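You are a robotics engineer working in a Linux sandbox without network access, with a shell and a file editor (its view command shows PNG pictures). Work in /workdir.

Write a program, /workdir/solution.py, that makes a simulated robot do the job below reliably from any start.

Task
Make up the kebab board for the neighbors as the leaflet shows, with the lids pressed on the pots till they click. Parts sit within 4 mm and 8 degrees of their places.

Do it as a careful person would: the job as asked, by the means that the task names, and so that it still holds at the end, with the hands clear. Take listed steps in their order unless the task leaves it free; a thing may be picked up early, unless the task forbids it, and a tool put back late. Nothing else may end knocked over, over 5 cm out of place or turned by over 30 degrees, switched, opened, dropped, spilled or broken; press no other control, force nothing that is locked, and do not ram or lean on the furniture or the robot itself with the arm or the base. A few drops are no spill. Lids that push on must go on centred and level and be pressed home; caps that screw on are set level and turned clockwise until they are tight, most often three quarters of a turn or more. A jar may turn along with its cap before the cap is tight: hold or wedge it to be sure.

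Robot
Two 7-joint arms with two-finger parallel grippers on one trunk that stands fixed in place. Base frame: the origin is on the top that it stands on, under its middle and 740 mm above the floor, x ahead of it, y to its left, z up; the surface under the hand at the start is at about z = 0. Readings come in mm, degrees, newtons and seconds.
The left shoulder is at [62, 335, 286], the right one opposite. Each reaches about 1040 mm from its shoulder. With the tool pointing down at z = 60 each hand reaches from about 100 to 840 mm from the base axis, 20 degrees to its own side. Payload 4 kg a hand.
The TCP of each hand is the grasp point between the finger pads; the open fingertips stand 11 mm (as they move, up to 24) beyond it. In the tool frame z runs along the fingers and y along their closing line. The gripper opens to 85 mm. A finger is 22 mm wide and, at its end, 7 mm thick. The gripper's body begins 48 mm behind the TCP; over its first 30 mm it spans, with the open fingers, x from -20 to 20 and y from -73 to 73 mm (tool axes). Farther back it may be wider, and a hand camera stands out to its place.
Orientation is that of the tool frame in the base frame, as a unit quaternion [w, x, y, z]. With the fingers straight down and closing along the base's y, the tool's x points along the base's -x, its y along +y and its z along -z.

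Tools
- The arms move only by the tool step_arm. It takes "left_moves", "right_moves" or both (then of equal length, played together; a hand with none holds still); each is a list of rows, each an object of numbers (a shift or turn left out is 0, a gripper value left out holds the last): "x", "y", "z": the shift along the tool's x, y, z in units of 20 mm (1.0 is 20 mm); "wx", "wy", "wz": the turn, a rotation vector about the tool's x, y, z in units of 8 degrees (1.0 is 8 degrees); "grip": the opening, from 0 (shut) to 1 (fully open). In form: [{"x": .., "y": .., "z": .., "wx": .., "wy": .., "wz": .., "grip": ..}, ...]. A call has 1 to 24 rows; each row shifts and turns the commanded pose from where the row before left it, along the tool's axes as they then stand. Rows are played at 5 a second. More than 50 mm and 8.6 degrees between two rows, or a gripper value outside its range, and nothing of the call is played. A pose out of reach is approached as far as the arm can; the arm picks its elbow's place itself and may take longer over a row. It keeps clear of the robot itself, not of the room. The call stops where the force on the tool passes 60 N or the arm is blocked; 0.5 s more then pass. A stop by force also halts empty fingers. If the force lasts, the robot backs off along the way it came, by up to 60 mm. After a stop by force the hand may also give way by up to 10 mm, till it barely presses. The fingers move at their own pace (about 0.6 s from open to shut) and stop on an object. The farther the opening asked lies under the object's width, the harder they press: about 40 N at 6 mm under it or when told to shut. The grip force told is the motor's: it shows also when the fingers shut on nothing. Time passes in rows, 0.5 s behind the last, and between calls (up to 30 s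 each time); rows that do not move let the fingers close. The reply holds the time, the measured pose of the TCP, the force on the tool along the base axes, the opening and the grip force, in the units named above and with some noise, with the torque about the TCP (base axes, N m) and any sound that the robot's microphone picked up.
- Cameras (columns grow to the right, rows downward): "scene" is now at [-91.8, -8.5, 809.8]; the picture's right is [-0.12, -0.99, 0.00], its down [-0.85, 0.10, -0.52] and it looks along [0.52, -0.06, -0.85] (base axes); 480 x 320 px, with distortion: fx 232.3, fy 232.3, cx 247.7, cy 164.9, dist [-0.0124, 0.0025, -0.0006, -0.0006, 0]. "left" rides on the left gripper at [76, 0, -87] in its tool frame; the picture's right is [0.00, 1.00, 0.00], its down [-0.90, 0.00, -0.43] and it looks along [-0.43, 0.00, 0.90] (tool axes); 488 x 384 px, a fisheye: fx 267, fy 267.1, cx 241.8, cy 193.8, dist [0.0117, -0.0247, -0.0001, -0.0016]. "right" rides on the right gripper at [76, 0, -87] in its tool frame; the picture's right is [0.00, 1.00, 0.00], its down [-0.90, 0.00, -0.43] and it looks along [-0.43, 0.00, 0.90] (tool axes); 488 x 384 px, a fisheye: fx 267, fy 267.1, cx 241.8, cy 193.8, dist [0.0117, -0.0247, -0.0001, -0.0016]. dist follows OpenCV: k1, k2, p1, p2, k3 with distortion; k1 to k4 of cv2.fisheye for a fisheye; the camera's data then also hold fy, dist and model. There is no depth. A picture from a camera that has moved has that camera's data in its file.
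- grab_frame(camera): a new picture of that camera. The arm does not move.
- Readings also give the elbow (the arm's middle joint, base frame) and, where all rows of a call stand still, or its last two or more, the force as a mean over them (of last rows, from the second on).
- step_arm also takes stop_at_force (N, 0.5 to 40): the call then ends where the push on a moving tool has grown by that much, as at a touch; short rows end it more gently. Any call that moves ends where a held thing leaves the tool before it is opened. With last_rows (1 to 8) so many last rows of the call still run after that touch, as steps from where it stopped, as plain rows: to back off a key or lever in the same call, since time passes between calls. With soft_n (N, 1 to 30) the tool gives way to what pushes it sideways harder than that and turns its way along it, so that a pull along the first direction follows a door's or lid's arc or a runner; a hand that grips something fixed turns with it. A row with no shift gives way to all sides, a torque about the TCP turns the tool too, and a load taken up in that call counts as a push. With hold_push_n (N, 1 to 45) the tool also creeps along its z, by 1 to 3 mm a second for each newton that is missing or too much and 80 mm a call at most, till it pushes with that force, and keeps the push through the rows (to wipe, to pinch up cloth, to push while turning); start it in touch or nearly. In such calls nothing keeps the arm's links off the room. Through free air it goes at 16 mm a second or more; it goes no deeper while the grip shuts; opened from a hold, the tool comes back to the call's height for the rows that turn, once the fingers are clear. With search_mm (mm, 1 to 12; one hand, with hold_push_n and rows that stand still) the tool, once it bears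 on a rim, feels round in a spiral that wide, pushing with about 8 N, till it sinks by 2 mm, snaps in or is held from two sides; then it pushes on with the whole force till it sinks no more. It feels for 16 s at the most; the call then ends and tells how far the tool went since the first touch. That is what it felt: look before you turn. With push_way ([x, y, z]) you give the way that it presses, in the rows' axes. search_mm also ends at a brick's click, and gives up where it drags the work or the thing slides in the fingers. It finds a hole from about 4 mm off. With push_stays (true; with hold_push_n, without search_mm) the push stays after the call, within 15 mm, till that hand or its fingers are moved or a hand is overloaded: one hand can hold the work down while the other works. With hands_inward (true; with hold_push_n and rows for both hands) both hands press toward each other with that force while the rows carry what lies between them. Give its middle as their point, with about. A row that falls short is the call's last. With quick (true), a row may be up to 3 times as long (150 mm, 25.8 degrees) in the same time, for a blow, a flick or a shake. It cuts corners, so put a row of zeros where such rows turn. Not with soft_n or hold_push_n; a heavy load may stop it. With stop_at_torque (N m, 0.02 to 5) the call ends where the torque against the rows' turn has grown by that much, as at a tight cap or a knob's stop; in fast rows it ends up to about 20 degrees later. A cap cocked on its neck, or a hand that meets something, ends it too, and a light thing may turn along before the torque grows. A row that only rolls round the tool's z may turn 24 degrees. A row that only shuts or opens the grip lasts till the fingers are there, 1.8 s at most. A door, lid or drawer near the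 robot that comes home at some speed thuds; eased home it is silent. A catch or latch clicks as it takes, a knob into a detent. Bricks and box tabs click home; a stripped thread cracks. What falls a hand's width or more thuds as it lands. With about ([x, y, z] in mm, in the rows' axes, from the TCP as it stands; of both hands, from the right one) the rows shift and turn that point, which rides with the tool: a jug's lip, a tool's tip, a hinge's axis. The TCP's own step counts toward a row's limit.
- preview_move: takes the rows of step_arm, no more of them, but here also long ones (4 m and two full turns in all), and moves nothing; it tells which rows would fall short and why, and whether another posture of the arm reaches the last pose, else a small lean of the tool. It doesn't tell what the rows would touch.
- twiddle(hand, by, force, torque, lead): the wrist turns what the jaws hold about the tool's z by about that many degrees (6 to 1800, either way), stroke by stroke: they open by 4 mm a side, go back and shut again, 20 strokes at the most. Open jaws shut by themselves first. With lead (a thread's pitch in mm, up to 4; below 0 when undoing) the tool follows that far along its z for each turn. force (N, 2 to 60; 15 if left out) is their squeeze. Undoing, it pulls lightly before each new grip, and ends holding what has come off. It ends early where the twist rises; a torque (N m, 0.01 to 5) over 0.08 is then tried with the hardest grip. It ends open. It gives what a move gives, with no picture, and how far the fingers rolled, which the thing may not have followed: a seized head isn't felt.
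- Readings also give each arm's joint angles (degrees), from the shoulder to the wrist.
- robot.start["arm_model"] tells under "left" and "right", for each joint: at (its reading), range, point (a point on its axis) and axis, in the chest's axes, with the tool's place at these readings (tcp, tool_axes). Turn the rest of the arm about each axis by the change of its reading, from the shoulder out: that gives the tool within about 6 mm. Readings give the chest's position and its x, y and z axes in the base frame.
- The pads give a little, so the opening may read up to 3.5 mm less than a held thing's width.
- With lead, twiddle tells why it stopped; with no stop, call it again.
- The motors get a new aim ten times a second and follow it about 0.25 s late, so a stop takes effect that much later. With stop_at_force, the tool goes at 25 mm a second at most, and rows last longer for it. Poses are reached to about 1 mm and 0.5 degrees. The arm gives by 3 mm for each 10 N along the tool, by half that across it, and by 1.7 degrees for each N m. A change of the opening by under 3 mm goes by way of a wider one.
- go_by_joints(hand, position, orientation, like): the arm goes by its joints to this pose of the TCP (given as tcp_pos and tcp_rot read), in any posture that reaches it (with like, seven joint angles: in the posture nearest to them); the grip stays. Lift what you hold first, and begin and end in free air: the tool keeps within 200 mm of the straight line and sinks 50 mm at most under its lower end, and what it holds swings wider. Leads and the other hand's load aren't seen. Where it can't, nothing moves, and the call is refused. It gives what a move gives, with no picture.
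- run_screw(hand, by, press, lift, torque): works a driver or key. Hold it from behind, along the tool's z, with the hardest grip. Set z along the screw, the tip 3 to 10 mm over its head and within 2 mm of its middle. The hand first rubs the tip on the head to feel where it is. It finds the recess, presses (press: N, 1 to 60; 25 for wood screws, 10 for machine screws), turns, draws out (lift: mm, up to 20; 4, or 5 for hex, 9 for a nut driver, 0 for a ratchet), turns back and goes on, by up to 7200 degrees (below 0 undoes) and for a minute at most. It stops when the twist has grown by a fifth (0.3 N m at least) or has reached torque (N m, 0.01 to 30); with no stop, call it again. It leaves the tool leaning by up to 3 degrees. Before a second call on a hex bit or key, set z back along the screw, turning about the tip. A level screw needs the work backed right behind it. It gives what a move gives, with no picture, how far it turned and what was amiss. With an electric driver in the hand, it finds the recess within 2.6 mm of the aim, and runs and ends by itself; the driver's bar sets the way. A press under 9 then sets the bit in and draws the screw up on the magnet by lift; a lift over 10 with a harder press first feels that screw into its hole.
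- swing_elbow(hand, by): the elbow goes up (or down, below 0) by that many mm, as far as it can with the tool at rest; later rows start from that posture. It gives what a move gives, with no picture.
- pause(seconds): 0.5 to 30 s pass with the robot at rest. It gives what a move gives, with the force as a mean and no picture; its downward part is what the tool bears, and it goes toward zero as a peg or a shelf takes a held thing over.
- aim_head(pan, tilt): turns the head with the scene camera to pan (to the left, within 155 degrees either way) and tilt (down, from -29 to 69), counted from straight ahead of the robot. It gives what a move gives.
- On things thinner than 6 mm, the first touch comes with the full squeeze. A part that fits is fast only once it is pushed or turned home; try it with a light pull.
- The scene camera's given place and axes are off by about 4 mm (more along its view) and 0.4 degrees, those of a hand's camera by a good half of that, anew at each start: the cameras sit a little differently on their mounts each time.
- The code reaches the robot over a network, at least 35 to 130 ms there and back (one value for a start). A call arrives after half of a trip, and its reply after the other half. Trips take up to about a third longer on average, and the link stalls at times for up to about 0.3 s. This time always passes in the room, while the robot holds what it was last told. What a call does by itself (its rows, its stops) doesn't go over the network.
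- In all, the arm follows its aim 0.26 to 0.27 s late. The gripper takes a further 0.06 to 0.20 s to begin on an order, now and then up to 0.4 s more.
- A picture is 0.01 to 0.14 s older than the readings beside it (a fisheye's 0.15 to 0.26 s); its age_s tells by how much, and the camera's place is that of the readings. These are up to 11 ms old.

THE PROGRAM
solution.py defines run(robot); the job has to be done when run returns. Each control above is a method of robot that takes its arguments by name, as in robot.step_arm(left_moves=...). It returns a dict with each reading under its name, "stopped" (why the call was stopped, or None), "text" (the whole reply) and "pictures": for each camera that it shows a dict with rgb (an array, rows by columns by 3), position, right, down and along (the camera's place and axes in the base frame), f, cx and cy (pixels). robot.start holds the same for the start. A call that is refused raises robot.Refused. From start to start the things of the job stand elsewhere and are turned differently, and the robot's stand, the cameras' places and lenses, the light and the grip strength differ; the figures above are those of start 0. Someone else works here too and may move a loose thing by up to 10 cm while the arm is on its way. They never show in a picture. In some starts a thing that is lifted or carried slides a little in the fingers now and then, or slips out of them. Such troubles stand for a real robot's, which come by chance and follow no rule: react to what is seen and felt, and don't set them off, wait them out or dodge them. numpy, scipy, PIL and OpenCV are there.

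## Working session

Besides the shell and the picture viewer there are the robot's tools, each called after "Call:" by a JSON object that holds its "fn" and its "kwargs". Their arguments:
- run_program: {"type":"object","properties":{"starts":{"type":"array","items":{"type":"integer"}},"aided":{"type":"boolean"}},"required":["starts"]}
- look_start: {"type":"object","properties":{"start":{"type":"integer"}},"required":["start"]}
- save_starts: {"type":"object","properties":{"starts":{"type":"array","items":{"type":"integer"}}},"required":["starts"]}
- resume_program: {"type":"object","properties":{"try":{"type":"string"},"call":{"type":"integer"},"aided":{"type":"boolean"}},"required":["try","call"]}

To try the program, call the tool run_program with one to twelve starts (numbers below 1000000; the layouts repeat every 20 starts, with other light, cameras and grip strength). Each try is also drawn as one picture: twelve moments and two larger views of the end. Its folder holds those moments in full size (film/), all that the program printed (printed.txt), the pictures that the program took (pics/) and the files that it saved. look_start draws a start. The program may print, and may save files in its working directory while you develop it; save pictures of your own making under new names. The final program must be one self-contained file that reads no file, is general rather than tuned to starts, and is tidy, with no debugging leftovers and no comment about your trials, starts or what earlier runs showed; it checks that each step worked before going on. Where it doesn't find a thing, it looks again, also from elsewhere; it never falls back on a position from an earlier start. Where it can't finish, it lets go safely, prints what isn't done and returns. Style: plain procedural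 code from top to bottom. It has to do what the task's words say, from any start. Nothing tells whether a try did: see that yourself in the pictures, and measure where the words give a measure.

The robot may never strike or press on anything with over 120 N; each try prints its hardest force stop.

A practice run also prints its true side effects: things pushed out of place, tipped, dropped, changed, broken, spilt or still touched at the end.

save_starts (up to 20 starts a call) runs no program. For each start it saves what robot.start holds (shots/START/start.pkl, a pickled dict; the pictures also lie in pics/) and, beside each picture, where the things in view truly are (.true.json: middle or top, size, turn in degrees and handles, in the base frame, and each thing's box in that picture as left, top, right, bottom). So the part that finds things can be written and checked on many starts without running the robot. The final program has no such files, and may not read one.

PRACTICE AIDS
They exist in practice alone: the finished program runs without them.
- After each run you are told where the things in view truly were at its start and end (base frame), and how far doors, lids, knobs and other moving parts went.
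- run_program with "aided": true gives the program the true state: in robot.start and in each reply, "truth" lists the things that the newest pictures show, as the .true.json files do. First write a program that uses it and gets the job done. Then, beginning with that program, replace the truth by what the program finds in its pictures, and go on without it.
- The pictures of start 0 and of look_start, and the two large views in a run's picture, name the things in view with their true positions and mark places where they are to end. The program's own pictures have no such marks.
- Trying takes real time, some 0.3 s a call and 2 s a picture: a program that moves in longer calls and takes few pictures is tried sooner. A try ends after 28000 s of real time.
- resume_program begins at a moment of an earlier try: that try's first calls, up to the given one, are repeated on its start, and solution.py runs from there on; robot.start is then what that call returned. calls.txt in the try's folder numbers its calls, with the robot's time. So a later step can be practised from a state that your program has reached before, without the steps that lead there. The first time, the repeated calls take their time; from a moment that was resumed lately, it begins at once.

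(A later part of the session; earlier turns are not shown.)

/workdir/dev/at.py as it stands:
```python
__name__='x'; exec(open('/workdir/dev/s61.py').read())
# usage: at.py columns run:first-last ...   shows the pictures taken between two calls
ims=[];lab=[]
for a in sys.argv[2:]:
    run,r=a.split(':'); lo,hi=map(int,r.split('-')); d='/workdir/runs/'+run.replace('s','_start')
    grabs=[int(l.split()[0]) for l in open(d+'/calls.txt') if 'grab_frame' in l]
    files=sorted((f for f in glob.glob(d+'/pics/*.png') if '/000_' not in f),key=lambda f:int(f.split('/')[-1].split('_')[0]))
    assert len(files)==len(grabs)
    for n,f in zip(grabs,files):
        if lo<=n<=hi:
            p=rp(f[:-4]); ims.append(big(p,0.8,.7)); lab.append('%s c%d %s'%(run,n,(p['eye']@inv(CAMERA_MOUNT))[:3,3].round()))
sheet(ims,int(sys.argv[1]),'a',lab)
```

```bash
cd /workdir && cat dev/s61.py | head -30; python3 dev/at.py 4 029s88:480-486 029s88:514-520 029s88:658-665 029s89:430-438; cp out/a.png out/a_pita.png
```

```text
exec(open('/workdir/dev/lib.py').read())
def rp(f):
    p=json.load(open(f+'.json')); p['rgb']=cv2.imread(f+'.png')[:,:,::-1].copy(); p['smooth']=p['rgb'].astype(np.float32)
    p['camera']=f.split('_')[-1]; p['blockers']=[]; p.setdefault('model','pinhole')
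    p['eye']=np.r_[np.array([p[k] for k in('right','down','along','position')]).T,[(0,0,0,1)]]; return p
if __name__=='__main__':
    STATE.update(balance={},wall=800,leaflets=[])
    pic=rp('/workdir/runs/022_start61/pics/010_scene')
    STATE['board']=level((293,-230,0),-91); balance_colours(pic)
    m=fit('board',STATE['board'],[pic],(0,)*6,mount_sigma=(4,4,6,.5,.5,.4)); print(tw(m[3]),m[1])
    pic['eye']=pic['eye']@m[3]
    STATE['wall']=find_wall(pic); print('wall',STATE['wall']); L=find_leaflets(pic); print([tw(l) for l in L])
    w=STATE['wall']; ims=[]
    def line(im,p,a,b,col,sc):
        P=put(inv(p['eye']),np.linspace(a,b,200)); px=project(p,P)
        for (u,v),z in zip(px,P[:,2]):
            if z>0: cv2.circle(im,(int((u+.5)*sc),int((v+.5)*sc)),0,col,-1)
    for p in (pic,rp('/workdir/runs/023_start61/pics/249_left')):
        im=big(p,2,.7)
        line(im,p,(w,-900,0),(w,900,0),(255,0,0),2)
        for z,c in((200,(0,255,0)),(240,(255,255,0))): line(im,p,(w-55,-900,z),(w-55,900,z),c,2)
        for l in L:
            H=put(l,KINDS['leaflet']['hulls'][0])
            for i in range(6):
                for j in range(i): line(im,p,H[i],H[j],(0,255,255),2)
        ims.append(im)
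    sheet(ims,2,'a',flip=False)
    tool=qpose([622.2,269.2,172.9],[-0.043,0.737,-0.672,0.065]); B=hand_balls(85); C=put(tool,B[:,:3])
    sill=planes_of(prism(rectangle(110,3000,w),200,240))
    d=distance(C,sill)-B[:,3]; print('sill',d.min(),C[d.argmin()],B[d.argmin()])
```

View /workdir/out/a_pita.png

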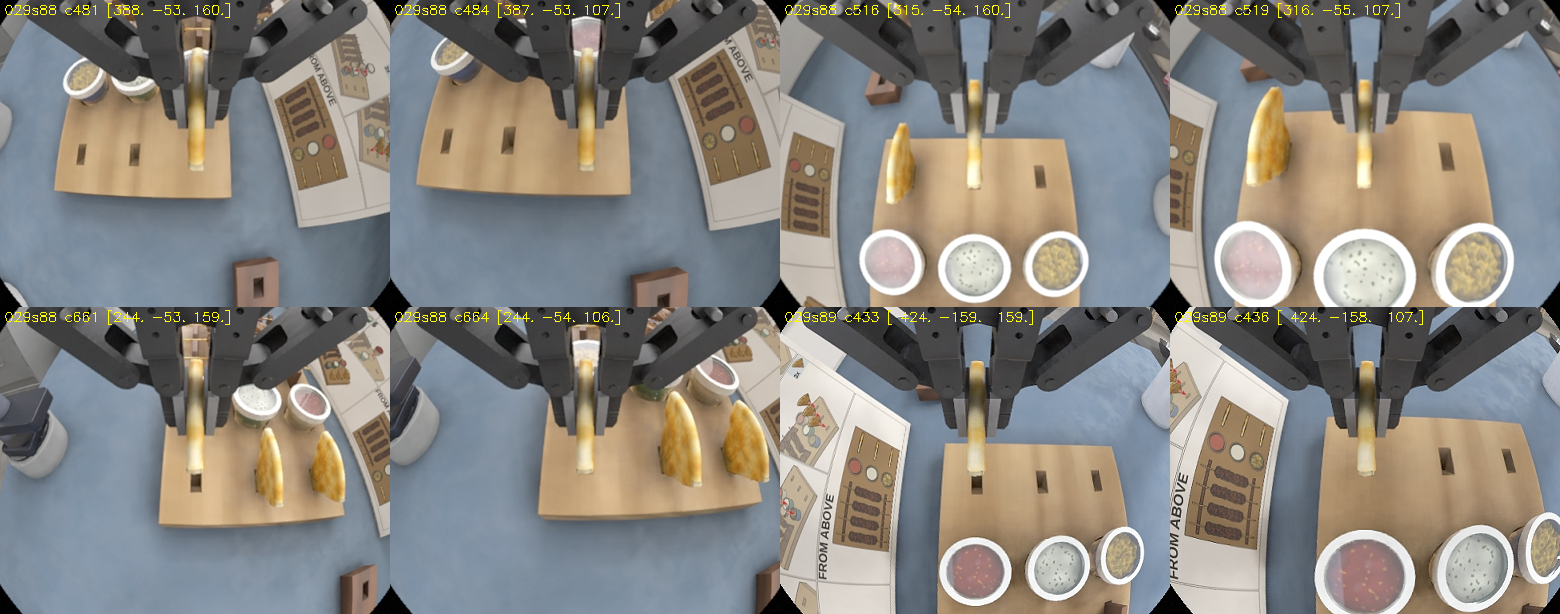

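```bash
cd /workdir && python3 dev/at.py 5 029s85:286-335 029s84:235-252 029s88:324-340 && cp out/a.png out/a_det.png; python3 dev/at.py 5 029s86:225-275 028s83:87-146 && cp out/a.png out/a_det2.png
```

```text
(no output)
```

View /workdir/out/a_det.png

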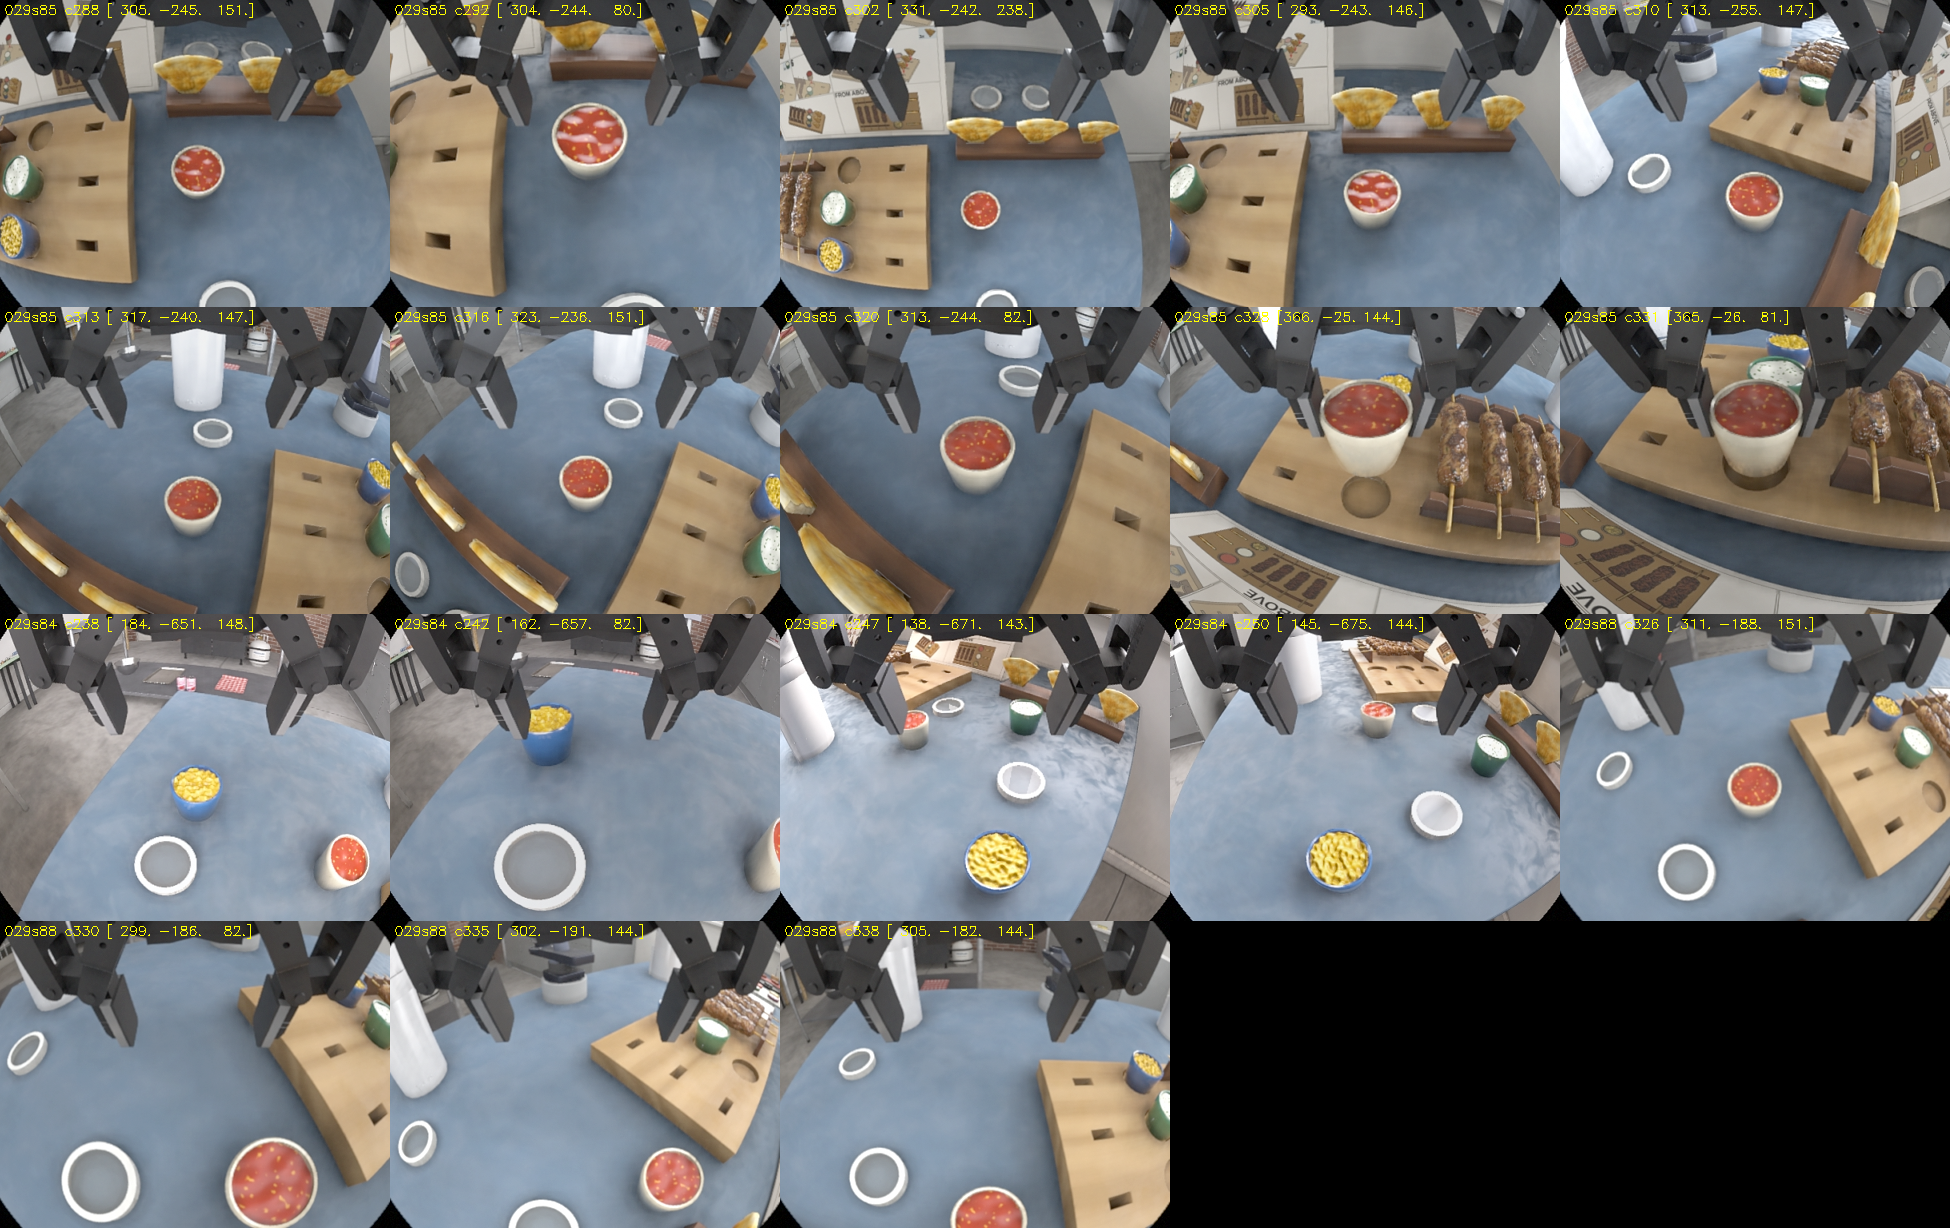

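View /workdir/out/a_det2.png

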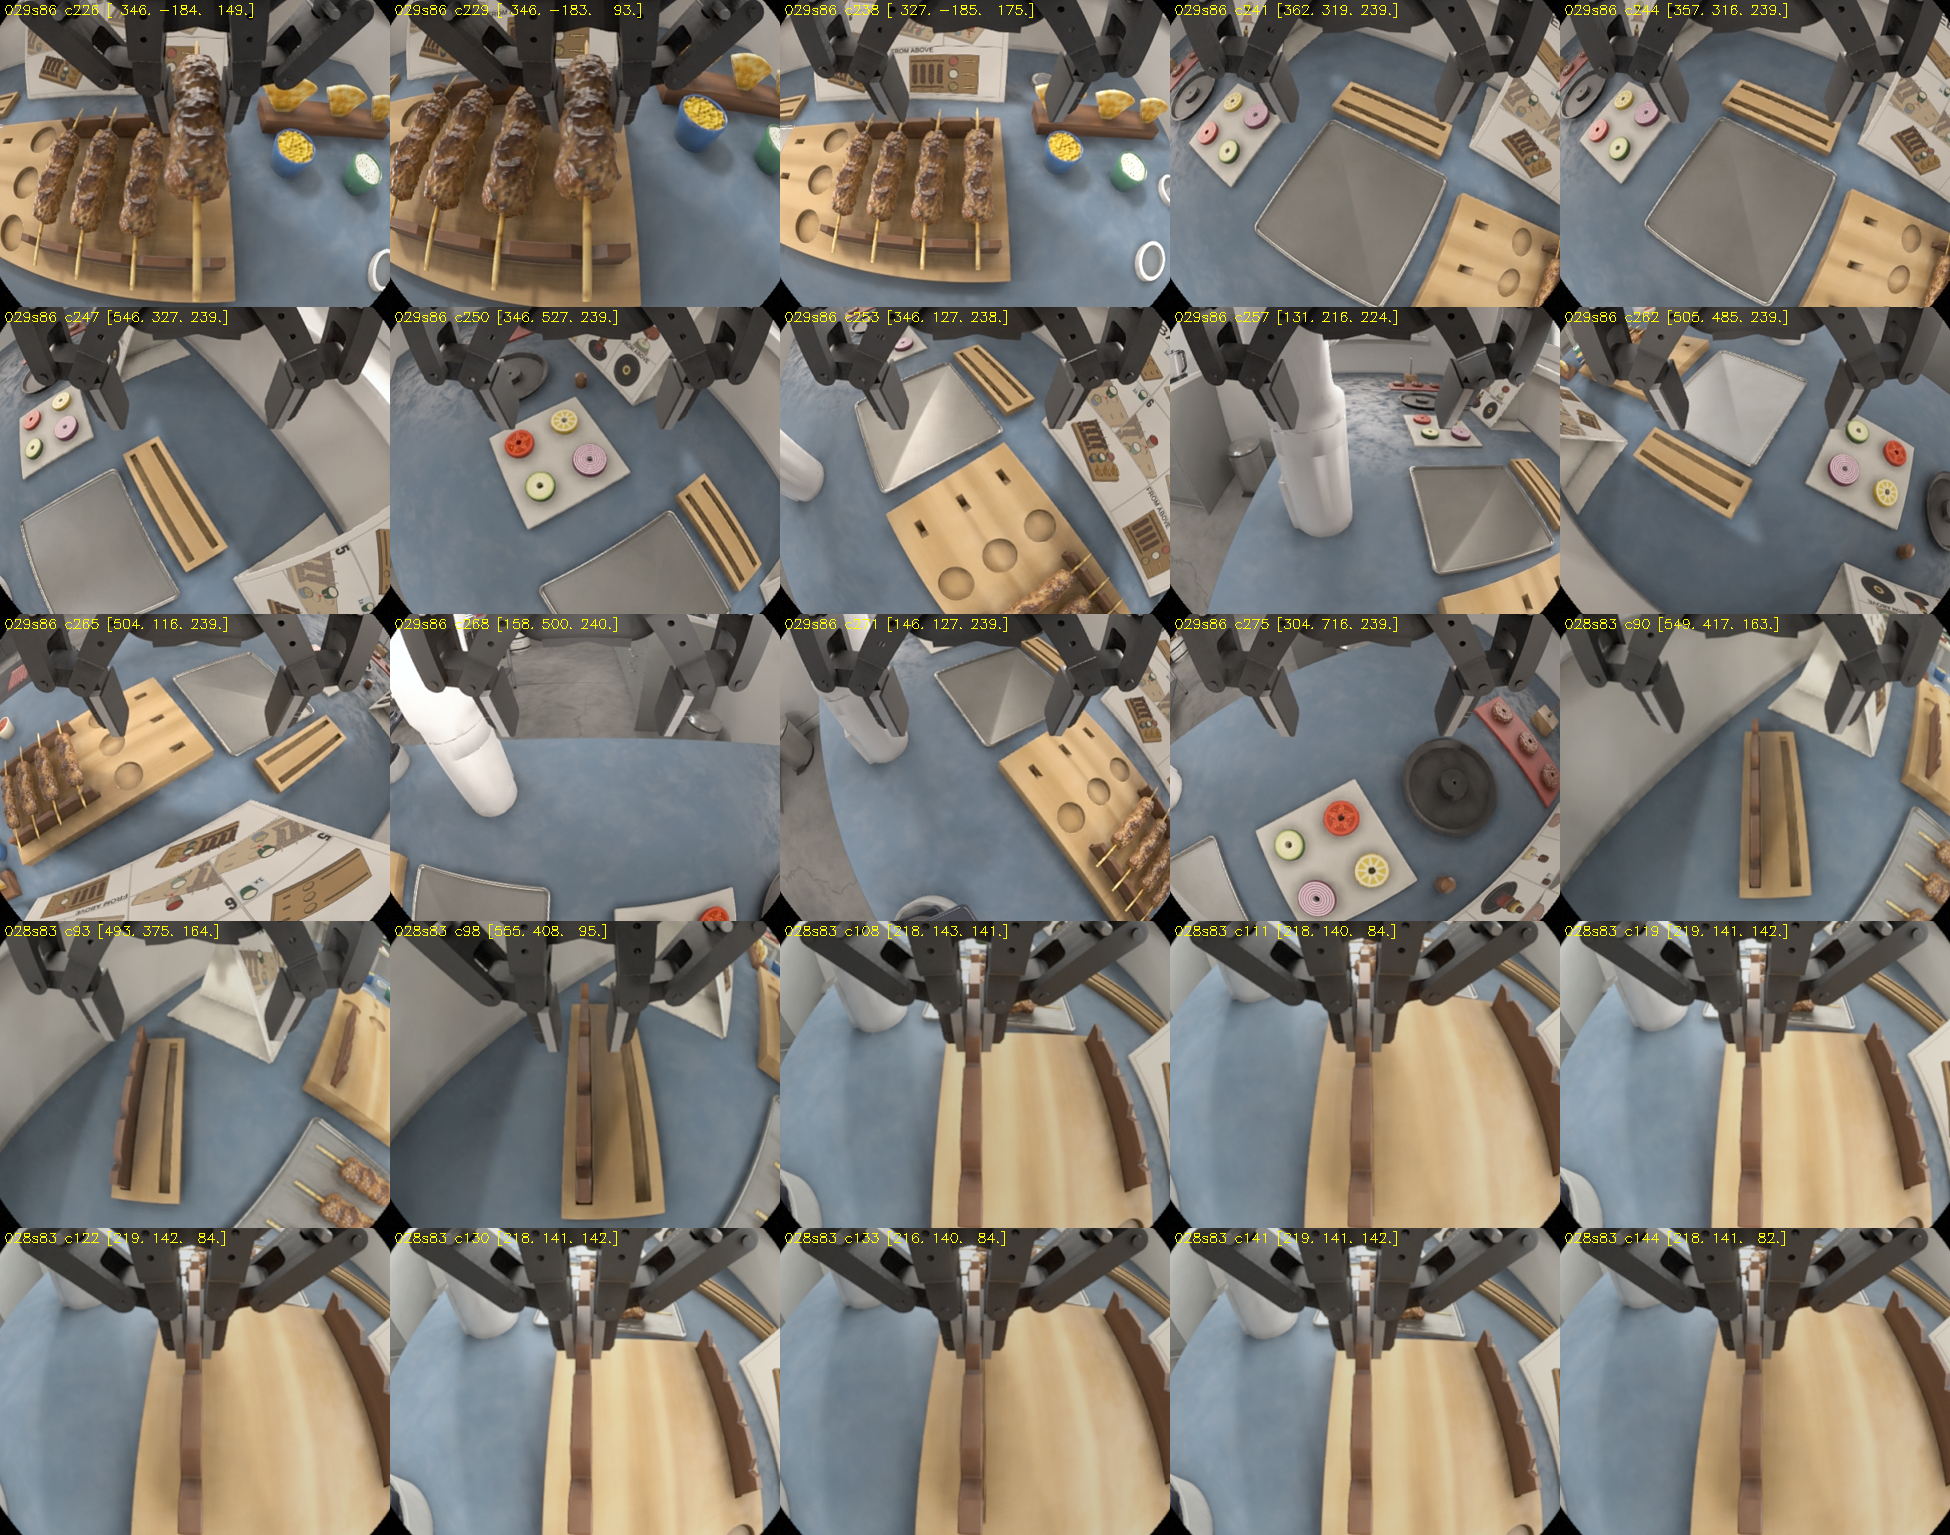

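```bash
cd /workdir && cmp solution.py runs/029_start91/solution.py && cmp solution.py runs/028_start72/solution.py && echo "same file as tried"; grep -nE 'open\(|pickle|truth|imread|imwrite|np\.load|__file__|TODO|debug|start [0-9]' solution.py; grep -n '^import\|^from' solution.py; grep -n 'print(' solution.py; awk 'length>120' solution.py | wc -l
```

```text
same file as tried
9:import cv2
10:import numpy as np
11:from numpy.linalg import inv, norm
12:from scipy import ndimage
13:from scipy.spatial import ConvexHull
14:from scipy.spatial.transform import Rotation
1623:        print('The %s slipped out of the fingers.' % load['kind'])
1628:            print('The %s is set down where the hand is.' % load['kind'])
1659:        print('The %s is not in its place.' % STEPS[step][0])
1690:            print('Trying again:', problem)
1710:        print('Stopped:', problem)
1716:            print('The %s hand stays where it is: %s' % (hand, problem))
1718:    print('Not done: ' + ', '.join(undone) if undone else 'The kebab board is made up.')
0
```

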